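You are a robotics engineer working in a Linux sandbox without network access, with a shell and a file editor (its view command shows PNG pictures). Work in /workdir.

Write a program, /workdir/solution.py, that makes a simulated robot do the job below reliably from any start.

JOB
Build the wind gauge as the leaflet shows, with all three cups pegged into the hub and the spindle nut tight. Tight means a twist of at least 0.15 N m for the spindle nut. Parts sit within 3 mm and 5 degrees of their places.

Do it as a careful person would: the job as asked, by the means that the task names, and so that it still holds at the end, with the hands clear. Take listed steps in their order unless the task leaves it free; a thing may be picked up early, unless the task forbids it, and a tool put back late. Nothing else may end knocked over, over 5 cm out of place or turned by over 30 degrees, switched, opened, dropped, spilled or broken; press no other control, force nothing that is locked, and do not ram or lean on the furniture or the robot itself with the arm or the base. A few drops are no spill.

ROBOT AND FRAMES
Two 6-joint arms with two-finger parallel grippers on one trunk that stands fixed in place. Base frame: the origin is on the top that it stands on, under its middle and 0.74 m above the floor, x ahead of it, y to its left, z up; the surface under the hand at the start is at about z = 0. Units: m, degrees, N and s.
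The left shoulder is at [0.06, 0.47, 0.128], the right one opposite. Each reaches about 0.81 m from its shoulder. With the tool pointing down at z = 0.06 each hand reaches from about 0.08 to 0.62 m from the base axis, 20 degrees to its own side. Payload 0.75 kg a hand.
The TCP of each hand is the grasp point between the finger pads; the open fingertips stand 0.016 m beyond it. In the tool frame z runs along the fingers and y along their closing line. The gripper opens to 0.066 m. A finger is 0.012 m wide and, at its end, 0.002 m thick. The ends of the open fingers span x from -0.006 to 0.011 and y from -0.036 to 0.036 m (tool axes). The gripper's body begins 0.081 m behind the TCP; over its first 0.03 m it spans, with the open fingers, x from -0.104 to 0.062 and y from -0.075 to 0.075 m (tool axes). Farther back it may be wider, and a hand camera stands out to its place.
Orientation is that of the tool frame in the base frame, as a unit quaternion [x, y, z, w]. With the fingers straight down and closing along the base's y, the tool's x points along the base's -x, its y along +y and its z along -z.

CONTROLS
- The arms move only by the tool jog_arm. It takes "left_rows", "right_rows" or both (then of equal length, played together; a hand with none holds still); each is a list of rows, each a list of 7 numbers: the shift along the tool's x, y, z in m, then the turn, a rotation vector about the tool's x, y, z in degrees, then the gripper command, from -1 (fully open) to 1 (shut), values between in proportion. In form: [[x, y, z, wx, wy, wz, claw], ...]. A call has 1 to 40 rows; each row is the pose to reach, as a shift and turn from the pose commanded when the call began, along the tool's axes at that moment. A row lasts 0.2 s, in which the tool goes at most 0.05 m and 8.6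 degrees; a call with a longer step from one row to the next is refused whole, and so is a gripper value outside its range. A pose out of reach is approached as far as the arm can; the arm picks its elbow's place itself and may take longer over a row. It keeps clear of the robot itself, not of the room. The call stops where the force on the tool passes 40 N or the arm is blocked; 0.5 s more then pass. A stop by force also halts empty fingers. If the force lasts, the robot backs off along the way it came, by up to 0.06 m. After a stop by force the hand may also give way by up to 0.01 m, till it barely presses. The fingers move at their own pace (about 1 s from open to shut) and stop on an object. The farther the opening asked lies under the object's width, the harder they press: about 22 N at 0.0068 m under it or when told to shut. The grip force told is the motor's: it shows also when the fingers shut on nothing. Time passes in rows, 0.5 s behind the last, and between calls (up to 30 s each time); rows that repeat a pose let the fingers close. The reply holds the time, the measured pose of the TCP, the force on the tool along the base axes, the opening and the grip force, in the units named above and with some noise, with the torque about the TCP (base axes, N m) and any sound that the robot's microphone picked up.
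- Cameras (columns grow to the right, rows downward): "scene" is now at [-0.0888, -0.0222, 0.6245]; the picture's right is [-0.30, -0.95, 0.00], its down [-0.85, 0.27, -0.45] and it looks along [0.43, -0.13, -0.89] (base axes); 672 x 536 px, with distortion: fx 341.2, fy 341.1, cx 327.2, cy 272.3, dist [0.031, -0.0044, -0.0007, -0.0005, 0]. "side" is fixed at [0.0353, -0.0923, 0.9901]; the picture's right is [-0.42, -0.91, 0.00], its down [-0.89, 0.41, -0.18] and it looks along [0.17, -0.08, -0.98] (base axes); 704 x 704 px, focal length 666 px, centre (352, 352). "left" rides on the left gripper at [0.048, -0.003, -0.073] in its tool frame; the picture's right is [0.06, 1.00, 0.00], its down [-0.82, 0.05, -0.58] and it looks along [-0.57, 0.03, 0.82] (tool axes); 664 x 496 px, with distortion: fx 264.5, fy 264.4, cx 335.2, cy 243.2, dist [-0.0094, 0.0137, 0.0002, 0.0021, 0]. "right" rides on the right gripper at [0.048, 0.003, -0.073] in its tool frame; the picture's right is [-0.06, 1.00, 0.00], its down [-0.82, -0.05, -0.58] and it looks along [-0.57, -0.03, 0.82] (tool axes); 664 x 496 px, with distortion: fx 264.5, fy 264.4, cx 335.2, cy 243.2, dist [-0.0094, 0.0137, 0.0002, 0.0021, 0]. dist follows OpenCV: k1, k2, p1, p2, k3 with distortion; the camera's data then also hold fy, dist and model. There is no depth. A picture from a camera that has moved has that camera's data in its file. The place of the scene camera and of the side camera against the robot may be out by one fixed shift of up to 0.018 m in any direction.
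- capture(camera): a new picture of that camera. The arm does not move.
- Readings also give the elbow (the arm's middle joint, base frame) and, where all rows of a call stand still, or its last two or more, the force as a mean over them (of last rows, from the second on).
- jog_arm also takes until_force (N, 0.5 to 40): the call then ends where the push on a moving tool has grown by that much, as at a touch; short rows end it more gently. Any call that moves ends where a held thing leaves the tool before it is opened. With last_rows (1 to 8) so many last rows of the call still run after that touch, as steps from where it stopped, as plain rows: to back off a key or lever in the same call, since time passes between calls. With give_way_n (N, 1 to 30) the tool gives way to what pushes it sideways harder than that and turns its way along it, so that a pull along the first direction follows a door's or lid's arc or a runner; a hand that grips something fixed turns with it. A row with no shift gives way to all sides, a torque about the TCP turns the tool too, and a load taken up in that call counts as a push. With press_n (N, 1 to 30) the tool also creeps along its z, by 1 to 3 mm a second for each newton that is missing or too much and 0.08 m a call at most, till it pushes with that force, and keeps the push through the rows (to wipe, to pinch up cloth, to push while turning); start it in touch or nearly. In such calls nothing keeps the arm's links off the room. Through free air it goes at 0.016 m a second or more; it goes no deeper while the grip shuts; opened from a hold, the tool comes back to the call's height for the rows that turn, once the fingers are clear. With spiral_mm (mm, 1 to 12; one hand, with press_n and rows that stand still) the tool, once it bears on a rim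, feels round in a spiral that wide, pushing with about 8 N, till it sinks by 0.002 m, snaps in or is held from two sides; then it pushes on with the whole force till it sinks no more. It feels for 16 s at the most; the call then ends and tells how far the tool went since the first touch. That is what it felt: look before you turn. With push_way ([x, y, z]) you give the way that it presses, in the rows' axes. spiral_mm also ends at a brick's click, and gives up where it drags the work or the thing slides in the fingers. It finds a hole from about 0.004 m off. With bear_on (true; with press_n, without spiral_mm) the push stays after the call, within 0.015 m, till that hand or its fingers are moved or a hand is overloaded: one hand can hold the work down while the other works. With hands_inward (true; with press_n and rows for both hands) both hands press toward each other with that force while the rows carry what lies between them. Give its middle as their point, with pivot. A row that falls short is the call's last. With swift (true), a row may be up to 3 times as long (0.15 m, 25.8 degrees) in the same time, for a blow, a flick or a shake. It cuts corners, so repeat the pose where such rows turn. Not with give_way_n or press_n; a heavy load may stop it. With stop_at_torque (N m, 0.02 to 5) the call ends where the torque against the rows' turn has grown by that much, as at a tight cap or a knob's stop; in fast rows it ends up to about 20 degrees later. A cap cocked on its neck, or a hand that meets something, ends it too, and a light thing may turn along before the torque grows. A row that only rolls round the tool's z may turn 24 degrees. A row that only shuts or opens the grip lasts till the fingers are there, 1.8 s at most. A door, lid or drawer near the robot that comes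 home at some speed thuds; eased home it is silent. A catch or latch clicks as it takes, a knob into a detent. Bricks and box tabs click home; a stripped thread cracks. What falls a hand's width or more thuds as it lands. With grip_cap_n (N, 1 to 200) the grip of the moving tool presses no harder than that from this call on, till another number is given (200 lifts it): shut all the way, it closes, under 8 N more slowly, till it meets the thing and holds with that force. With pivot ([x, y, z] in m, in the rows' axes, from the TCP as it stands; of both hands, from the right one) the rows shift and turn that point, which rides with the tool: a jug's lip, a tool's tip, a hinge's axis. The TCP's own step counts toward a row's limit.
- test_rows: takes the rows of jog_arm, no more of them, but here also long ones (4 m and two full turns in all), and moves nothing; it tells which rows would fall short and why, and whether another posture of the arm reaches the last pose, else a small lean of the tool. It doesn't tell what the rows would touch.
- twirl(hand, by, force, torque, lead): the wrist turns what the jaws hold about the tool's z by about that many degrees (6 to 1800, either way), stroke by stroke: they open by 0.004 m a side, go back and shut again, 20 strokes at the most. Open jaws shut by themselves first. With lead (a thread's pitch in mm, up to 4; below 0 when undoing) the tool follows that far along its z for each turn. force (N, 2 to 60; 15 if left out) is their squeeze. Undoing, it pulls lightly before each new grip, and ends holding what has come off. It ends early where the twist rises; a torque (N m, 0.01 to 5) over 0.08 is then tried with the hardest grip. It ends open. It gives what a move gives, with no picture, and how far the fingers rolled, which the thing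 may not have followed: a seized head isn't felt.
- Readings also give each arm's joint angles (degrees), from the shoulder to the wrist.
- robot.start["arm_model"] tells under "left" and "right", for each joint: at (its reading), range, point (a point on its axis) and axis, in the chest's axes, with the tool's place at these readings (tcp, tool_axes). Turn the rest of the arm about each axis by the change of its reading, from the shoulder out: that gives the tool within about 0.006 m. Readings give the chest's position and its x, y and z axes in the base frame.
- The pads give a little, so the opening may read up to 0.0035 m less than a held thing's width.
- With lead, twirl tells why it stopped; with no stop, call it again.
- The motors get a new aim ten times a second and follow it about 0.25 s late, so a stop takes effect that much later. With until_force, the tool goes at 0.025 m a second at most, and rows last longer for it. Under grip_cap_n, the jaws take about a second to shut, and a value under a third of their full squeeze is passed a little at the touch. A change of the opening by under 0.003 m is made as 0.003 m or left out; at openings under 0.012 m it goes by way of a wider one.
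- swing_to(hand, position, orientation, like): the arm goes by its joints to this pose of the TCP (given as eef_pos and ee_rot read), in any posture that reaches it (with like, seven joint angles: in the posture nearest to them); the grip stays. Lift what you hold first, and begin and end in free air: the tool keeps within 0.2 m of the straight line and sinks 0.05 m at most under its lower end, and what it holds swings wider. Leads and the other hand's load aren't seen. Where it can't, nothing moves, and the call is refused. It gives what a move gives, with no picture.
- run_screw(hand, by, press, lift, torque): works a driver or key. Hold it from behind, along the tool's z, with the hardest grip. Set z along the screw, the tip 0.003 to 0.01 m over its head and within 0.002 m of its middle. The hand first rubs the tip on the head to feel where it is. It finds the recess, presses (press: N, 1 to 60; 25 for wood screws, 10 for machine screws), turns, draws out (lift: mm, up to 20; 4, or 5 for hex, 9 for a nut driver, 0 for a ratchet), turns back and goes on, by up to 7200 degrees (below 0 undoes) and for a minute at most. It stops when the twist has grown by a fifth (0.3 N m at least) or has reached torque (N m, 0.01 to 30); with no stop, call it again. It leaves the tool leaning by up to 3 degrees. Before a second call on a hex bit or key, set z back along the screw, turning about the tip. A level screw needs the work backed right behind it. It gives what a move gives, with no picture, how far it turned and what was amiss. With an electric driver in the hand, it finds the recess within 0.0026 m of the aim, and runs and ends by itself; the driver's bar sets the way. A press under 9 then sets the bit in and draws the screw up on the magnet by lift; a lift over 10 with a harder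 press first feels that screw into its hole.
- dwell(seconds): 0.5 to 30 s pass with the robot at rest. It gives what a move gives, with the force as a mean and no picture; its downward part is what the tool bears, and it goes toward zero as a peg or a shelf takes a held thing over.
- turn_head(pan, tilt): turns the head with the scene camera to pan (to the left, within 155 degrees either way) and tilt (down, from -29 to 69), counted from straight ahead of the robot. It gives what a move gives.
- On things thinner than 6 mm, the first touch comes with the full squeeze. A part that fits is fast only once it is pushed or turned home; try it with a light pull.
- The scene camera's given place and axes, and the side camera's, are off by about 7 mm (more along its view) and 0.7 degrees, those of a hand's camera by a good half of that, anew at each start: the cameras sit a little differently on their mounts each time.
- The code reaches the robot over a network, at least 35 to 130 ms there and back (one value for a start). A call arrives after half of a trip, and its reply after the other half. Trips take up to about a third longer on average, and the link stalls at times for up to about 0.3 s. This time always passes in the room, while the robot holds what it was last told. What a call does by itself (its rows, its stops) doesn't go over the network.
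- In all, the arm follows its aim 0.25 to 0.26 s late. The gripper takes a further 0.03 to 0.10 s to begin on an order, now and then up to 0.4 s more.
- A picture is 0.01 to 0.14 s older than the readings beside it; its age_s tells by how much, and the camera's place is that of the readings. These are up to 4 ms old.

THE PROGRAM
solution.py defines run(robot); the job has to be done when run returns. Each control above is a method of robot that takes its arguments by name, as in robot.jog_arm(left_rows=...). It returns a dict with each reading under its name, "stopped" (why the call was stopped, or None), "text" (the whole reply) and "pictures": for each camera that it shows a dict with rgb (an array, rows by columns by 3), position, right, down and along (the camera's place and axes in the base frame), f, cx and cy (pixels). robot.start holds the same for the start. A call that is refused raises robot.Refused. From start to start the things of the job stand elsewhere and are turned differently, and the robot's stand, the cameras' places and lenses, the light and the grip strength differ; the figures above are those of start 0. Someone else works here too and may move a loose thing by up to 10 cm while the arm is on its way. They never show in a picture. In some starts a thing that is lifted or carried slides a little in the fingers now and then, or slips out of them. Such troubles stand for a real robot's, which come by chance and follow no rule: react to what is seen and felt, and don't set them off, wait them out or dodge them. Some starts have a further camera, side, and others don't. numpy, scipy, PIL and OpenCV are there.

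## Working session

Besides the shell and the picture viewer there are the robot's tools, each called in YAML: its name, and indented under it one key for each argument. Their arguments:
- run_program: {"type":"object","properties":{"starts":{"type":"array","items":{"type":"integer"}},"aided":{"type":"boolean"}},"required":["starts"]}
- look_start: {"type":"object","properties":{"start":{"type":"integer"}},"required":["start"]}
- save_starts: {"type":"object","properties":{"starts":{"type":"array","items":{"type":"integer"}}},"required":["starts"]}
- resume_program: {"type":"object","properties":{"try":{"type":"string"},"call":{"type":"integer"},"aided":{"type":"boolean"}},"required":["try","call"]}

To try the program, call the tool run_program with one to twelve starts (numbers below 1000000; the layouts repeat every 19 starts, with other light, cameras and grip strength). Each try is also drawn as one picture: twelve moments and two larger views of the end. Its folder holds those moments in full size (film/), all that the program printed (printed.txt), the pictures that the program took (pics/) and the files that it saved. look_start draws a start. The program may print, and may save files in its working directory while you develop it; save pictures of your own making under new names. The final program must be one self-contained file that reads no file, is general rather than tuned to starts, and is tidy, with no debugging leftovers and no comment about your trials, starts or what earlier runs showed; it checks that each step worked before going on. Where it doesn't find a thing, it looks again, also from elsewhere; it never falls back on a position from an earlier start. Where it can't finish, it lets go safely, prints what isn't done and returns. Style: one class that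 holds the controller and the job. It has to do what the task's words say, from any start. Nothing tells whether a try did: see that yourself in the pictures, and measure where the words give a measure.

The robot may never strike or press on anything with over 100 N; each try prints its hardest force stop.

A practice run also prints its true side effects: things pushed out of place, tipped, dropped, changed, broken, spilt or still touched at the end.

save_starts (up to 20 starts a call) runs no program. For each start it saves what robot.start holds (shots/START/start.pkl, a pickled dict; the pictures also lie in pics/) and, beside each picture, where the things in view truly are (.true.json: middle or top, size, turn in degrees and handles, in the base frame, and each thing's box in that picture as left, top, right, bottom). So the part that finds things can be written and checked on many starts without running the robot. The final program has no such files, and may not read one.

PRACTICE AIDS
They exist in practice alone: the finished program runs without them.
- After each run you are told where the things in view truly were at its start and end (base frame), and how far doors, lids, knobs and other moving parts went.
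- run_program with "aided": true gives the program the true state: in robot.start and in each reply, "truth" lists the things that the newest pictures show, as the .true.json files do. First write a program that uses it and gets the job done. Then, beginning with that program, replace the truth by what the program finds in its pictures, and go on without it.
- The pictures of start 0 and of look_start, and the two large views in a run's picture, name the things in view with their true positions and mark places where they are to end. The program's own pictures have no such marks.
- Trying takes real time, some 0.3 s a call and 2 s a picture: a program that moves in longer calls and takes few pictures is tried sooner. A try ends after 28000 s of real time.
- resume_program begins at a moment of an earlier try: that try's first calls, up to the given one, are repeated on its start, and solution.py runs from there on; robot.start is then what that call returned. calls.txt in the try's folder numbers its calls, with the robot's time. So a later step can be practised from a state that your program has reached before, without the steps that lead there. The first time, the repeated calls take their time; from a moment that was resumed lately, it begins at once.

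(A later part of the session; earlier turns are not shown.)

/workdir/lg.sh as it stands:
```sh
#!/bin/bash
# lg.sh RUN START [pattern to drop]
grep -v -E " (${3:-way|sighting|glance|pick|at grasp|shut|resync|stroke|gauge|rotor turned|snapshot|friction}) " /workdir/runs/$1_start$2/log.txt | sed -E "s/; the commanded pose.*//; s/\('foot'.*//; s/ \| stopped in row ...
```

```bash
cd /workdir && for f in runs/03[158]_*/log.txt; do awk -v f=$(echo $f | sed 's/runs.//; s/_start/ /; s/.log.txt//') '/ blocked /{b=$3} / felt /{fe=$3" "$4" "$5" "$6} /lowered cup/{l=$4; if(b!="") p=1; else b=""} /lowered (hub|cap|nut|bearing)/{b=""} /confirm cup/{ if(p){print f, "blk",b, "felt",fe, "low",l, "|", $0; p=0; b=""} }' $f; done | sed 's/confirm cup at \[[^]]*\]//' | cut -c1-170; grep -h "lowered cup" runs/03[158]_*/log.txt | wc -l;  W=165 ./lg.sh 038 917372 "way|sighting|at grasp|resync|stroke|gauge|rotor turned|snapshot|friction|cup seen|cal|leaflet|again|pick|shut" | awk '$1>440 && $1<620'
```

```text
110
442 confirm cap at [333.6 -51.4 134.2] tilt 2 share 0.46 [0.51 0.44] [-0.1  0.1  2.8 -0.4 -2.3 -0. ]
448 glance cap [ 170. -310.   12.] 0.30
451 inspect cap at [ 172.6 -318.3   28. ] tilt 87 share 0.22 [0.22 0.26 0.14 0.15 0.10 0.14] 0.14 0.37
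456 glance cap [175. 165.  12.] 0.21
459 inspect cap at [188.6 173.9  21.3] tilt 16 share 0.16 [0.18 0.18 0.12 0.16 0.13 0.13] 0.19 0.11
466 glance cap [ 167.5 -325.    12. ] 0.27
469 inspect cap at [ 177.9 -321.3   28.1] tilt 91 share 0.29 [0.29 0.27 0.12 0.15 0.13 0.13] 0.30 0.08
474 glance cap [170.  167.5  12. ] 0.19
477 inspect cap at [177.7 176.3  48. ] tilt 93 share 0.18 [0.16 0.18 0.15 0.13 0.13 0.14] 0.19 0.28
494 glance cap [230.  232.5  12. ] 0.12
497 glance cap [255. 180.  12.] 0.06
505 glance cap [ 190. -290.   12.] 0.27
511 inspect cap at [ 167.9 -294.6   26.4] tilt 93 share 0.31 [0.31 0.26 0.16 0.15 0.16 0.11] 0.20 0.65
522 glance cap [ 360.  -242.5   12. ] 0.03
528 glance cap [ 197.5 -350.    12. ] 0.53
531 inspect cap at [ 191.6 -326.1   28.2] tilt 87 share 0.17 [0.12 0.17 0.09 0.07 0.10 0.10] 0.10 0.18
538 SETBACK the cap is not to be seen
545 confirm cap at [334.  -51.5 135.8] tilt 9 share 0.60 [0.31 0.30] [-0.1 -0.6  4.4 -9.1  0.1  0. ]
545 plan cap right 1.04 2.20 [  64.2   35.4   40.7  -13.4  107.3 -120.2] [ 0.2 -0.  -1. ]
558 blocked 5.91 0.46
559 TEXT jog_arm the right tool went since the first touch: [-0.0004, -0.0011, -0.0053]
559 felt [-0.7 -1.4  0.6  1.7 -1.3  1. ]
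560 eased [-0.7 -1.4  0.7  1.7 -1.3  1. ] [-1.90 -4.00 -0.10]
561 lowered cap 1.28
562 opened [ 0.1 -0.2 -0.1]
563 left [ 0.9 -0.1  0.1 -0.1 -0.2 -0.3]
569 confirm cap at [334.2 -52.1 130.9] tilt 1 share 0.76 [0.36 0.36] [-0.1 -0.7 -0.5  1.2 -0.3  0. ]
569 plan nut right 1.48 1.49 [-16.4  -3.1 131.8  32.   71.   53.6] [ 0.2  0.  -1. ]
583 load nut at [ 299.7 -391.6   40.5] tilt 43 share 0.65 [-0.6  0.5 -0.   0.1 -0.1 -0. ]
587 load nut at [362.6 -23.4 180.1] tilt 0 share 0.68 [ 0.   0.1  0.1  0.1  0.3 -0. ]
596 over [334.1 -53.3 175.8]
600 lowered nut 1.47
601 opened [-0.1 -0.3  0.4]
602 left [-0.4 -0.1 -1.7  0.1  0.   0. ]
609 confirm nut at [334.1 -51.4 150.9] tilt 2 share 0.95 [0.71 0.71] [ 0.2  0.3 -0.1 -2.  -0.1 -0. ]awk: fatal: cannot open file `/ blocked /{b=$3} / felt /{fe=$3" "$4" "$5" "$6} /lowered cup/{l=$4; if(b!="") p=1; else b=""} /lowered (hub|cap|nut|bearing)/{b=""} /confirm cup/{ if(p){print f, "blk",b, "felt",fe, "low",l, "|", $0; p=0; b=""} }' for reading: No such file or directory
awk: fatal: cannot open file `/ blocked /{b=$3} / felt /{fe=$3" "$4" "$5" "$6} /lowered cup/{l=$4; if(b!="") p=1; else b=""} /lowered (hub|cap|nut|bearing)/{b=""} /confirm cup/{ if(p){print f, "blk",b, "felt",fe, "low",l, "|", $0; p=0; b=""} }' for reading: No such file or directory
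awk: fatal: cannot open file `/ blocked /{b=$3} / felt /{fe=$3" "$4" "$5" "$6} /lowered cup/{l=$4; if(b!="") p=1; else b=""} /lowered (hub|cap|nut|bearing)/{b=""} /confirm cup/{ if(p){print f, "blk",b, "felt",fe, "low",l, "|", $0; p=0; b=""} }' for reading: No such file or directory
awk: fatal: cannot open file `/ blocked /{b=$3} / felt /{fe=$3" "$4" "$5" "$6} /lowered cup/{l=$4; if(b!="") p=1; else b=""} /lowered (hub|cap|nut|bearing)/{b=""} /confirm cup/{ if(p){print f, "blk",b, "felt",fe, "low",l, "|", $0; p=0; b=""} }' for reading: No such file or directory
awk: fatal: cannot open file `/ blocked /{b=$3} / felt /{fe=$3" "$4" "$5" "$6} /lowered cup/{l=$4; if(b!="") p=1; else b=""} /lowered (hub|cap|nut|bearing)/{b=""} /confirm cup/{ if(p){print f, "blk",b, "felt",fe, "low",l, "|", $0; p=0; b=""} }' for reading: No such file or directory
awk: fatal: cannot open file `/ blocked /{b=$3} / felt /{fe=$3" "$4" "$5" "$6} /lowered cup/{l=$4; if(b!="") p=1; else b=""} /lowered (hub|cap|nut|bearing)/{b=""} /confirm cup/{ if(p){print f, "blk",b, "felt",fe, "low",l, "|", $0; p=0; b=""} }' for reading: No such file or directory
awk: fatal: cannot open file `/ blocked /{b=$3} / felt /{fe=$3" "$4" "$5" "$6} /lowered cup/{l=$4; if(b!="") p=1; else b=""} /lowered (hub|cap|nut|bearing)/{b=""} /confirm cup/{ if(p){print f, "blk",b, "felt",fe, "low",l, "|", $0; p=0; b=""} }' for reading: No such file or directory
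awk: fatal: cannot open file `/ blocked /{b=$3} / felt /{fe=$3" "$4" "$5" "$6} /lowered cup/{l=$4; if(b!="") p=1; else b=""} /lowered (hub|cap|nut|bearing)/{b=""} /confirm cup/{ if(p){print f, "blk",b, "felt",fe, "low",l, "|", $0; p=0; b=""} }' for reading: No such file or directory
awk: fatal: cannot open file `/ blocked /{b=$3} / felt /{fe=$3" "$4" "$5" "$6} /lowered cup/{l=$4; if(b!="") p=1; else b=""} /lowered (hub|cap|nut|bearing)/{b=""} /confirm cup/{ if(p){print f, "blk",b, "felt",fe, "low",l, "|", $0; p=0; b=""} }' for reading: No such file or directory
awk: fatal: cannot open file `/ blocked /{b=$3} / felt /{fe=$3" "$4" "$5" "$6} /lowered cup/{l=$4; if(b!="") p=1; else b=""} /lowered (hub|cap|nut|bearing)/{b=""} /confirm cup/{ if(p){print f, "blk",b, "felt",fe, "low",l, "|", $0; p=0; b=""} }' for reading: No such file or directory
awk: fatal: cannot open file `/ blocked /{b=$3} / felt /{fe=$3" "$4" "$5" "$6} /lowered cup/{l=$4; if(b!="") p=1; else b=""} /lowered (hub|cap|nut|bearing)/{b=""} /confirm cup/{ if(p){print f, "blk",b, "felt",fe, "low",l, "|", $0; p=0; b=""} }' for reading: No such file or directory
awk: fatal: cannot open file `/ blocked /{b=$3} / felt /{fe=$3" "$4" "$5" "$6} /lowered cup/{l=$4; if(b!="") p=1; else b=""} /lowered (hub|cap|nut|bearing)/{b=""} /confirm cup/{ if(p){print f, "blk",b, "felt",fe, "low",l, "|", $0; p=0; b=""} }' for reading: No such file or directory
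awk: fatal: cannot open file `/ blocked /{b=$3} / felt /{fe=$3" "$4" "$5" "$6} /lowered cup/{l=$4; if(b!="") p=1; else b=""} /lowered (hub|cap|nut|bearing)/{b=""} /confirm cup/{ if(p){print f, "blk",b, "felt",fe, "low",l, "|", $0; p=0; b=""} }' for reading: No such file or directory
awk: fatal: cannot open file `/ blocked /{b=$3} / felt /{fe=$3" "$4" "$5" "$6} /lowered cup/{l=$4; if(b!="") p=1; else b=""} /lowered (hub|cap|nut|bearing)/{b=""} /confirm cup/{ if(p){print f, "blk",b, "felt",fe, "low",l, "|", $0; p=0; b=""} }' for reading: No such file or directory
awk: fatal: cannot open file `/ blocked /{b=$3} / felt /{fe=$3" "$4" "$5" "$6} /lowered cup/{l=$4; if(b!="") p=1; else b=""} /lowered (hub|cap|nut|bearing)/{b=""} /confirm cup/{ if(p){print f, "blk",b, "felt",fe, "low",l, "|", $0; p=0; b=""} }' for reading: No such file or directory
awk: fatal: cannot open file `/ blocked /{b=$3} / felt /{fe=$3" "$4" "$5" "$6} /lowered cup/{l=$4; if(b!="") p=1; else b=""} /lowered (hub|cap|nut|bearing)/{b=""} /confirm cup/{ if(p){print f, "blk",b, "felt",fe, "low",l, "|", $0; p=0; b=""} }' for reading: No such file or directory
awk: fatal: cannot open file `/ blocked /{b=$3} / felt /{fe=$3" "$4" "$5" "$6} /lowered cup/{l=$4; if(b!="") p=1; else b=""} /lowered (hub|cap|nut|bearing)/{b=""} /confirm cup/{ if(p){print f, "blk",b, "felt",fe, "low",l, "|", $0; p=0; b=""} }' for reading: No such file or directory
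awk: fatal: cannot open file `/ blocked /{b=$3} / felt /{fe=$3" "$4" "$5" "$6} /lowered cup/{l=$4; if(b!="") p=1; else b=""} /lowered (hub|cap|nut|bearing)/{b=""} /confirm cup/{ if(p){print f, "blk",b, "felt",fe, "low",l, "|", $0; p=0; b=""} }' for reading: No such file or directory
awk: fatal: cannot open file `/ blocked /{b=$3} / felt /{fe=$3" "$4" "$5" "$6} /lowered cup/{l=$4; if(b!="") p=1; else b=""} /lowered (hub|cap|nut|bearing)/{b=""} /confirm cup/{ if(p){print f, "blk",b, "felt",fe, "low",l, "|", $0; p=0; b=""} }' for reading: No such file or directory
awk: fatal: cannot open file `/ blocked /{b=$3} / felt /{fe=$3" "$4" "$5" "$6} /lowered cup/{l=$4; if(b!="") p=1; else b=""} /lowered (hub|cap|nut|bearing)/{b=""} /confirm cup/{ if(p){print f, "blk",b, "felt",fe, "low",l, "|", $0; p=0; b=""} }' for reading: No such file or directory
awk: fatal: cannot open file `/ blocked /{b=$3} / felt /{fe=$3" "$4" "$5" "$6} /lowered cup/{l=$4; if(b!="") p=1; else b=""} /lowered (hub|cap|nut|bearing)/{b=""} /confirm cup/{ if(p){print f, "blk",b, "felt",fe, "low",l, "|", $0; p=0; b=""} }' for reading: No such file or directory
awk: fatal: cannot open file `/ blocked /{b=$3} / felt /{fe=$3" "$4" "$5" "$6} /lowered cup/{l=$4; if(b!="") p=1; else b=""} /lowered (hub|cap|nut|bearing)/{b=""} /confirm cup/{ if(p){print f, "blk",b, "felt",fe, "low",l, "|", $0; p=0; b=""} }' for reading: No such file or directory
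awk: fatal: cannot open file `/ blocked /{b=$3} / felt /{fe=$3" "$4" "$5" "$6} /lowered cup/{l=$4; if(b!="") p=1; else b=""} /lowered (hub|cap|nut|bearing)/{b=""} /confirm cup/{ if(p){print f, "blk",b, "felt",fe, "low",l, "|", $0; p=0; b=""} }' for reading: No such file or directory
awk: fatal: cannot open file `/ blocked /{b=$3} / felt /{fe=$3" "$4" "$5" "$6} /lowered cup/{l=$4; if(b!="") p=1; else b=""} /lowered (hub|cap|nut|bearing)/{b=""} /confirm cup/{ if(p){print f, "blk",b, "felt",fe, "low",l, "|", $0; p=0; b=""} }' for reading: No such file or directory
awk: fatal: cannot open file `/ blocked /{b=$3} / felt /{fe=$3" "$4" "$5" "$6} /lowered cup/{l=$4; if(b!="") p=1; else b=""} /lowered (hub|cap|nut|bearing)/{b=""} /confirm cup/{ if(p){print f, "blk",b, "felt",fe, "low",l, "|", $0; p=0; b=""} }' for reading: No such file or directory
awk: fatal: cannot open file `/ blocked /{b=$3} / felt /{fe=$3" "$4" "$5" "$6} /lowered cup/{l=$4; if(b!="") p=1; else b=""} /lowered (hub|cap|nut|bearing)/{b=""} /confirm cup/{ if(p){print f, "blk",b, "felt",fe, "low",l, "|", $0; p=0; b=""} }' for reading: No such file or directory
awk: fatal: cannot open file `/ blocked /{b=$3} / felt /{fe=$3" "$4" "$5" "$6} /lowered cup/{l=$4; if(b!="") p=1; else b=""} /lowered (hub|cap|nut|bearing)/{b=""} /confirm cup/{ if(p){print f, "blk",b, "felt",fe, "low",l, "|", $0; p=0; b=""} }' for reading: No such file or directory
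awk: fatal: cannot open file `/ blocked /{b=$3} / felt /{fe=$3" "$4" "$5" "$6} /lowered cup/{l=$4; if(b!="") p=1; else b=""} /lowered (hub|cap|nut|bearing)/{b=""} /confirm cup/{ if(p){print f, "blk",b, "felt",fe, "low",l, "|", $0; p=0; b=""} }' for reading: No such file or directory
awk: fatal: cannot open file `/ blocked /{b=$3} / felt /{fe=$3" "$4" "$5" "$6} /lowered cup/{l=$4; if(b!="") p=1; else b=""} /lowered (hub|cap|nut|bearing)/{b=""} /confirm cup/{ if(p){print f, "blk",b, "felt",fe, "low",l, "|", $0; p=0; b=""} }' for reading: No such file or directory
awk: fatal: cannot open file `/ blocked /{b=$3} / felt /{fe=$3" "$4" "$5" "$6} /lowered cup/{l=$4; if(b!="") p=1; else b=""} /lowered (hub|cap|nut|bearing)/{b=""} /confirm cup/{ if(p){print f, "blk",b, "felt",fe, "low",l, "|", $0; p=0; b=""} }' for reading: No such file or directory
awk: fatal: cannot open file `/ blocked /{b=$3} / felt /{fe=$3" "$4" "$5" "$6} /lowered cup/{l=$4; if(b!="") p=1; else b=""} /lowered (hub|cap|nut|bearing)/{b=""} /confirm cup/{ if(p){print f, "blk",b, "felt",fe, "low",l, "|", $0; p=0; b=""} }' for reading: No such file or directory
awk: fatal: cannot open file `/ blocked /{b=$3} / felt /{fe=$3" "$4" "$5" "$6} /lowered cup/{l=$4; if(b!="") p=1; else b=""} /lowered (hub|cap|nut|bearing)/{b=""} /confirm cup/{ if(p){print f, "blk",b, "felt",fe, "low",l, "|", $0; p=0; b=""} }' for reading: No such file or directory
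awk: fatal: cannot open file `/ blocked /{b=$3} / felt /{fe=$3" "$4" "$5" "$6} /lowered cup/{l=$4; if(b!="") p=1; else b=""} /lowered (hub|cap|nut|bearing)/{b=""} /confirm cup/{ if(p){print f, "blk",b, "felt",fe, "low",l, "|", $0; p=0; b=""} }' for reading: No such file or directory
awk: fatal: cannot open file `/ blocked /{b=$3} / felt /{fe=$3" "$4" "$5" "$6} /lowered cup/{l=$4; if(b!="") p=1; else b=""} /lowered (hub|cap|nut|bearing)/{b=""} /confirm cup/{ if(p){print f, "blk",b, "felt",fe, "low",l, "|", $0; p=0; b=""} }' for reading: No such file or directory
awk: fatal: cannot open file `/ blocked /{b=$3} / felt /{fe=$3" "$4" "$5" "$6} /lowered cup/{l=$4; if(b!="") p=1; else b=""} /lowered (hub|cap|nut|bearing)/{b=""} /confirm cup/{ if(p){print f, "blk",b, "felt",fe, "low",l, "|", $0; p=0; b=""} }' for reading: No such file or directory
awk: fatal: cannot open file `/ blocked /{b=$3} / felt /{fe=$3" "$4" "$5" "$6} /lowered cup/{l=$4; if(b!="") p=1; else b=""} /lowered (hub|cap|nut|bearing)/{b=""} /confirm cup/{ if(p){print f, "blk",b, "felt",fe, "low",l, "|", $0; p=0; b=""} }' for reading: No such file or directory
```

```bash
cd /workdir && ls && wc -l src/* && cat src/a_geometry.py src/b_shapes.py
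```

```text
ba.py
build.py
cal026_1.pkl
cal026_15.pkl
cal026_2.pkl
cal026_3.pkl
cal026_4.pkl
cal026_6.pkl
cal026_7.pkl
cal026_8.pkl
camerr.pkl
crop.py
dev.py
e1.py
e2.py
e3.py
e4.py
e5.py
e6.py
e7.py
e8.py
ed.py
ex
fingerfit.pkl
fitfinger.py
fitfinger_model.py
fitparts.py
geo.py
harness.py
kin.py
layouts.py
lg.sh
mont.py
mount.pkl
off.py
old
p0.pkl
p1.pkl
p2.pkl
parts.py
pics
r39.sh
runs
shots
sight_a.pkl
sight_b.pkl
sight_c.pkl
solution.py
src
start0
t1.py
t10.py
t11.py
t12.py
t2.py
t20.py
t21.py
t22.py
t23.py
t24.py
t25.py
t26.py
t27.py
t28.py
t3.py
t30.py
t31.py
t32.py
t33.py
t34.py
t35.py
t36.py
t37.py
t38.py
t39.py
t4.py
t40.py
t41.py
t42.py
t43.py
t44.py
t45.py
t46.py
t47.py
t48.py
t49.py
t5.py
t50.py
t51.py
t52.py
t6.py
t60.py
t7.py
t8.py
t9.py
v
vis.py
  177 src/a_geometry.py
  165 src/b_shapes.py
  184 src/c_vision.py
  259 src/d_motion.py
  262 src/e_seeing.py
   84 src/f_planning.py
  328 src/g_handling.py
  122 src/h_job.py
 1581 total
"""Builds the wind gauge: bearing, hub, three cups, rain cap and nut on the foot's spindle.

The hand cameras first calibrate both arms against the foot. Every part is then found by fitting its
outline to pictures: on the table, again in the fingers, and once more where it has been put.
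"""
from contextlib import suppress
from functools import cache
from types import SimpleNamespace as Record

import cv2
import numpy as np
from scipy.optimize import least_squares
from scipy.spatial import ConvexHull
from scipy.spatial.transform import Rotation

# ---------------------------------------------------------------- poses and arm kinematics

X, Y, Z = np.eye(3)
MM, DEG = 1e-3, np.pi / 180
SIDE = {'left': -1, 'right': 1}
SHOULDER = {hand: np.array([0.06, -0.47 * side, 0.128]) for hand, side in SIDE.items()}
UPPER_ARM, FOREARM, HAND = np.array([0.0595, 0, 0.3]), 0.3, 0.1997
AXES = (Z, Y, Y, Z, Y, Z)
LIMITS = DEG * np.array([[-172, 172], [-100, 68], [4, 174], [-172, 172], [-102, 123], [-172, 172]])
MASSES = ((1, (0.02, 0, 0.2), 0.8), (2, (0, 0, 0.11), 0.32), (3, (0, 0, 0.25), 0.41),
          (4, (0, 0, 0.04), 0.12), (5, (-0.01, 0, 0.09), 0.55))
GIVE = DEG * np.array([0.4, 0.17, 0.17, 2.5, 0.4, 3.0])  # of each joint, per N m
FRICTION = DEG * np.array([0.24, 0.55, 0.43, 0.1, 0.14, 0.3])  # the lead that a joint needs to move


def unit(v):
    v = np.asarray(v, float)
    return v / np.maximum(np.linalg.norm(v, axis=-1, keepdims=True), 1e-12)


def norm(v):
    return np.linalg.norm(v, axis=-1)


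def turn(vector):
    return cv2.Rodrigues(np.asarray(vector, float))[0]


def about(axis, degrees):
    return turn(np.asarray(axis, float) * degrees * DEG)


def rotvec(R):
    return Rotation.from_matrix(R[:3, :3]).as_rotvec()


def pose(R=None, p=(0, 0, 0)):
    T = np.eye(4)
    if R is not None:
        T[:3, :3] = R
    T[:3, 3] = p
    return T


def shift(p):
    return pose(None, p)


def nudge(x):
    """The pose for a shift and a rotation vector."""
    return pose(turn(x[3:6]), x[:3])


def inv(T):
    return pose(T[:3, :3].T, -T[:3, :3].T @ T[:3, 3])


def apply(T, P):
    return np.asarray(P, float) @ T[:3, :3].T + T[:3, 3]


def gap(A, B):
    """The shift and turn from pose A to pose B, in base axes."""
    return np.r_[B[:3, 3] - A[:3, 3], rotvec(B[:3, :3] @ A[:3, :3].T)]


def moved(T, x):
    return pose(turn(x[3:6]) @ T[:3, :3], T[:3, 3] + x[:3])


def angle(a, b):
    return np.degrees(np.arccos(np.clip(unit(a) @ unit(b), -1, 1)))


def heading(v):
    return np.degrees(np.arctan2(v[1], v[0]))


def tilt(T):
    return angle(T[:3, 2], Z)


def stood_up(T, pivot):
    """A pose turned upright about one of its points by the shortest way."""
    R = about(unit(np.cross(T[:3, 2], Z) + 1e-9 * X), tilt(T)) @ T[:3, :3]
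    return pose(R, apply(T, pivot) - R @ pivot)


def grid(*axes):
    return np.stack(np.meshgrid(*axes), -1).reshape(-1, len(axes)).astype(float)


def span(reach, step):
    return np.arange(-round(reach / step), round(reach / step) + 1) * step


def short_of(wanted, value):
    return np.maximum(wanted - value, 0)


def down(yaw=0, lean=0):
    """A tool that points down; its camera is on the side away from yaw, and lean tips the fingers toward yaw."""
    return about(Z, yaw) @ about(Y, -lean) @ np.diag([-1., 1, -1])


def links(base, q):
    """The frame after each of the six joints of an arm with its shoulder at base, and the tool's."""
    frames, T = [], np.eye(4)
    for axis, a, step in zip(AXES, q, (base, 0 * Z, UPPER_ARM, 0 * Z, FOREARM * Z, 0 * Z)):
        T = T @ pose(turn(axis * a), step)
        frames.append(T)
    return frames + [T @ shift(HAND * Z)]


def tool_at(base, q):
    return links(base, q)[-1]


def jacobian(frames, point):
    axes = np.array([T[:3, :3] @ axis for T, axis in zip(frames, AXES)])
    return np.vstack([np.cross(axes, [point - T[:3, 3] for T in frames[:6]]).T, axes.T])


def postures(base, T):
    """All joint angles, elbow up, that put the tool at T."""
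    wrist = T[:3, 3] - HAND * T[:3, 2] - base
    a, d = norm(UPPER_ARM), norm(wrist)
    if not 0.1 < d < a + FOREARM - 0.002:
        return []
    bend = np.arccos((d * d - a * a - FOREARM ** 2) / (2 * a * FOREARM))
    crook = np.arctan2(UPPER_ARM[0], UPPER_ARM[2])
    q0 = np.arctan2(wrist[1], wrist[0])
    q1 = np.arctan2(norm(wrist[:2]), wrist[2]) - np.arctan2(FOREARM * np.sin(bend), a + FOREARM * np.cos(bend)) - crook
    q2 = bend + crook
    W = (turn(Z * q0) @ turn(Y * (q1 + q2))).T @ T[:3, :3]
    both = [np.array([q0, q1, q2, np.arctan2(s * W[1, 2], s * W[0, 2]), s * np.arccos(np.clip(W[2, 2], -1, 1)),
                      np.arctan2(s * W[2, 1], -s * W[2, 0])]) for s in (1, -1)]
    return [q for q in both if np.all(q > LIMITS[:, 0]) and np.all(q < LIMITS[:, 1])]


def posture_near(base, T, q):
    return min(postures(base, T), key=lambda p: np.abs(p - q).sum(), default=None)


def strain(q):
    """A cost for a posture that is near a joint's end, stretched out or twisted."""
    margins = np.r_[np.minimum(q - LIMITS[:, 0], LIMITS[:, 1] - q), abs(q[4]) - 12 * DEG, q[2] - 25 * DEG] / DEG
    return np.sum(short_of(15, margins) ** 2) / 40 + abs(q[3]) / np.pi


def sag(q):
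    """How far each joint's command has to lead for it to bear the arm's weight."""
    frames = links(np.zeros(3), q)
    torque = np.zeros(6)
    for last, centre, mass in MASSES:
        torque[:last + 1] += 9.81 * mass * jacobian(frames, apply(frames[last], centre))[2, :last + 1]
    return GIVE * torque


def mirror(hand):
    """The signs between an arm's readings and the joint angles used here."""
    return np.array([SIDE[hand], 1, 1, SIDE[hand], 1, SIDE[hand]])
# ---------------------------------------------------------------- shapes (given in mm)


def ring(r, z, n=48):
    a = (np.arange(n) + 0.5) * 2 * np.pi / n
    r = r / np.sqrt(np.cos(np.pi / n))
    return np.column_stack([r * np.cos(a), r * np.sin(a), np.full(n, float(z))])


def lathe(*profile, n=48):
    return np.vstack([ring(r, z, n) for r, z in profile])


def box(xs, ys, zs):
    return np.array([[x, y, z] for x in xs for y in ys for z in zs], float)


def make_shape(colour, solids, marks=(), heart=None):
    """solids: (corners, colour) of convex pieces; marks: (loop, normal of its face, colour on its right or '').

    The heart is the middle of its main patch of colour.
    """
    corners, edges, normals, sharp, colours, planes = [], [], [], [], [], []
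    for points, paint in solids:
        first = sum(map(len, corners))
        hull = ConvexHull(points * MM)
        n = hull.equations[:, :3]
        planes.append(np.unique(hull.equations.round(6), axis=0))
        corners.append(points)
        for i, (face, others) in enumerate(zip(hull.simplices, hull.neighbors)):
            for j, k in enumerate(others):
                if paint and k > i and n[i] @ n[k] < 0.99999:
                    edges.append(np.delete(face, j) + first)
                    normals.append((n[i], n[k]))
                    sharp.append(n[i] @ n[k] < 0.8)
                    colours.append(paint)
    for loop, normal, paint in marks:
        first = sum(map(len, corners))
        corners.append(loop)
        for i in range(len(loop)):
            edges.append((first + i, first + (i + 1) % len(loop)))
            normals.append((normal, normal))
            sharp.append(True)
            colours.append(paint)
    V, E = np.vstack(corners) * MM, np.array(edges)
    along = np.vstack([np.linspace(a, b, 2 + int(norm(b - a) / (6 * MM))) for a, b in V[E]])
    cloud = along[np.unique((along / (5 * MM)).round(), axis=0, return_index=True)[1]]
    middle = (V.min(0) + V.max(0)) / 2
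    return Record(colour=colour, V=V, E=E, N=np.array(normals, float), sharp=np.array(sharp), colours=np.array(colours),
                  planes=planes, cloud=cloud, middle=middle, heart=middle if heart is None else np.array(heart) * MM)


def face(inner, outer, inner_z, outer_z, side, colour):
    """The marks round a coloured ring on the upper (1) or lower (-1) side of a part."""
    return [(ring(inner, inner_z, 32)[::side], side * Z, colour), (ring(outer, outer_z)[::-side], side * Z, colour)]


def in_bowl(points):
    return points @ about(X, -90).T + [72.6, 0, 20.9]


THIRDS = [about(Z, a) for a in (0, 120, 240)]
MOUTH = box((11.6, 24.8), (-6.3, 6.3), (20.3,))[[0, 2, 3, 1]]
BOWL = lathe(*[(25 * np.cos(a), -25 * np.sin(a)) for a in np.arange(10) * np.pi / 19.5], n=40)
SEAL_MARKS = face(7.7, 12.6, 13.8, 13.8, 1, 'red') + face(7.7, 12.6, 0, 0, -1, 'red')
SHAPES = {
    'foot': make_shape('green', [(lathe((65, 0), (65, 10.3), (18.6, 19.1), n=72), 'green'),
                                 (lathe((14.6, 19.1), (11.9, 66.3), n=32), 'green'),
                                 (lathe((11.9, 66.3), (19.9, 74.4), (19.9, 82.9)), 'green'),
                                 (lathe((5, 78), (5, 135.7), n=24), 'any'),
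                                 (lathe((2.7, 135.7), (2.7, 151), n=16), 'any')], [(ring(15.4, 82.9), Z, '')]),
    'bearing': make_shape('steel', [(lathe((15, 0), (15, 13.8), n=32), 'steel')], SEAL_MARKS),
    'hub': make_shape('black', [(lathe((28.9, 0), (28.9, 2.8)), 'black'), (lathe((10.4, 2.8), (10.4, 30.3), n=32), 'black')]
                      + [(box((8.4, 26.9), (-9.3, 9.3), (2.8, 20.3)) @ R.T, 'black') for R in THIRDS],
                      [(ring(5.25, 30.3, 24), Z, '')] + [(MOUTH @ R.T, Z, '') for R in THIRDS]),
    'cup': make_shape('red', [(np.vstack([box((-6, 6), (-6, 6), (1.4, 24.7)), box((-4.5, 4.5), (-4.5, 4.5), (0,))]), 'red'),
                              (box((6, 48.6), (-3.8, 3.8), (17.3, 24.5)), 'red'), (in_bowl(BOWL), 'red')],
                      [(in_bowl(ring(22.7, 0, 40)), Y, '')], (72.6, -6, 20.9)),
    'cap': make_shape('white', [(lathe((28, 0), (28, 7.8), (8.2, 11.8)), 'any')],
                      face(5.15, 28, 11.8, 7.8, 1, 'white') + face(5.15, 28, 0, 0, -1, 'white')),
    'nut': make_shape('black', [(lathe((12.6, 4), (12.6, 14), n=32), 'black'), (lathe((7, 0), (7, 4), n=24), 'black')],
                      [(ring(2.7, 14, 16), Z, 'any'), (ring(2.7, 0, 16)[::-1], -Z, 'any')]),
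    'board': make_shape('wood', [(box((-80, 80), (-150, 150), (0, 8)), 'any')]),
    'leaflet': make_shape('white', [(np.vstack([box((0, 193), (-210, 210), (0,)), box((143,), (-210, 210), (265,))]), 'white')]),
}
SHAPES['leaflet'].cloud = MM * np.array([[x, y, z] for y, z in grid(span(210, 15), np.linspace(0, 265, 18))
                                         for x in np.arange(0.54 * z - 5, 193 - 0.18 * z, 20 if abs(y) == 210 else 200)])
SEALS = make_shape('red', [(lathe((15, 0), (15, 13.8), n=32), 'any')], SEAL_MARKS)
CUP_STAND = make_shape('wood', [(box((-9, 9), (-9, 9), (-4, 17)), 'any')])
FINGER = make_shape('black', [
    (np.vstack([[[-1.4, -0.2, 15.7], [8.1, 0.1, 16.6], [-1.4, 1.8, 15.7], [8.1, 1.7, 16.6]],
                box((-23.6, 20.9), (5.9, 28.1), (-45.7,))]), 'black'),
    (box((-5, 26), (7, 31), (-70, -33)), ''), (box((-28, 20), (6, 31), (-90, -43)), '')])
BODY = make_shape('black', [(box((-104, 62), (-75, 75), (-200, -81)), 'black'), (box((25, 72), (-25, 25), (-115, -62)), 'black')])


def fingers(opening):
    """The poses of both fingers in the tool's frame."""
    return [np.diag([1., s, 1, 1]) @ shift(Y * opening / 2) for s in (1, -1)]


def distance(shape, P):
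    """About how far points lie outside a shape."""
    return np.min([(P @ planes[:, :3].T + planes[:, 3]).max(1) for planes in shape.planes], axis=0)


def hits(shape, eye, P, grow=0.0, upto=1.0):
    """Which of the sight lines from the eye to the points pass through the shape."""
    out = np.zeros(len(P), bool)
    for planes in shape.planes:
        rate = (P - eye) @ planes[:, :3].T
        t = (grow - planes[:, :3] @ eye - planes[:, 3]) / np.where(np.abs(rate) < 1e-12, 1e-12, rate)
        out |= np.where(rate < 0, t, 0).max(1, initial=0) < np.where(rate >= 0, t, upto).min(1, initial=upto)
    return out


# ---------------------------------------------------------------- how the parts lie, are held and sit

SPINDLE_TIP, BOARD_TOP, OPEN = 0.151, 0.008, 0.066
PAD = np.array([0.003, 0, 0.011])  # where the fingers hold a part, in the tool's frame
SOCKETS = [pose(R) @ shift([0.0182, 0, 0.004]) for R in THIRDS]
BOWL_UP = about(Y, -14) @ about(X, 90)
CUP_RESTS = (np.eye(3), BOWL_UP, about(X, 90), about(Y, 12) @ about(X, 90), about(X, -90))


def resting(tilts, spins=(0,)):
    """Orientations of a round part at these tilts, toward all sides."""
    return [about(Z, yaw) @ about(Y, lean) @ about(Z, spin) for lean in tilts for spin in spins
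            for yaw in range(0, 360 if lean % 180 else 1, 30)]


def make_part(count, radius, seat, grips, rests):
    """Its radius from above, its height on the gauge, (width, height of the fingertips) held from above and below, and how it may lie."""
    grips = np.array(grips) * MM
    return Record(count=count, radius=radius * MM, seat=seat * MM, grips=grips, width=grips[0, 0], rests=rests)


PARTS = {
    'cup': make_part(3, 20, 98.5, [(7.2, 0)], [about(Z, yaw) @ R for R in CUP_RESTS for yaw in range(0, 360, 6)]),
    'hub': make_part(1, 25, 94.5, [(20, 23.5), (57, 7)], resting([0], range(0, 120, 15)) + resting([95, 140, 180], (0, 30, 60, 90))),
    'cap': make_part(1, 25, 125.5, [(54, 2), (54, 8)], resting([0, 14, 90, 180])),
    'nut': make_part(1, 11, 144, [(24.7, 4), (24.7, 11)], resting([0, 25, 45, 90, 155, 180])),
    'bearing': make_part(1, 12, 80, [(29, 5.5)], resting([0, 25, 45, 90]))}
RIMS = {kind: PARTS['hub'].seat + 0.0203 if kind == 'cup' else SPINDLE_TIP for kind in PARTS}  # where a part begins to go in


def wide(width):
    """The opening with which the fingers go round something."""
    return min(width + 0.019, OPEN)


@cache
def grasps(kind):
    """Poses of the tool in a part's frame, each with the width held and a cost."""
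    found = []
    for (width, tips), side in zip(PARTS[kind].grips, (1, -1)):
        if kind == 'cup':
            ways = [(about(X, face) @ about(Y, lean) @ down(yaw), [0.025, 0, 0.0209], yaw / 60 + (lean / 25) ** 2)
                    for face, yaw, lean in grid([0, -90, 90], [0, 180], np.arange(-56, 60, 10))]
        else:
            ways = [(down(yaw, lean + 90 * (1 - side)), (tips + side * (5 + 2 * abs(np.sin(lean * DEG))) * MM) * Z,
                     (lean / 18) ** 2 if side > 0 else 52 - abs(lean) / 3.5) for yaw, lean in grid(np.arange(0, 360, 15), span(90, 10))]
        found += [Record(T=pose(R, point - R @ PAD), width=width, cost=cost) for R, point, cost in ways]
    clear = lambda g: min(distance(FINGER, apply(inv(g.T @ F), SHAPES[kind].cloud)).min() for F in fingers(g.width + 4 * MM)) > 0.5 * MM
    return sorted(filter(clear, found), key=lambda grasp: grasp.cost)
```

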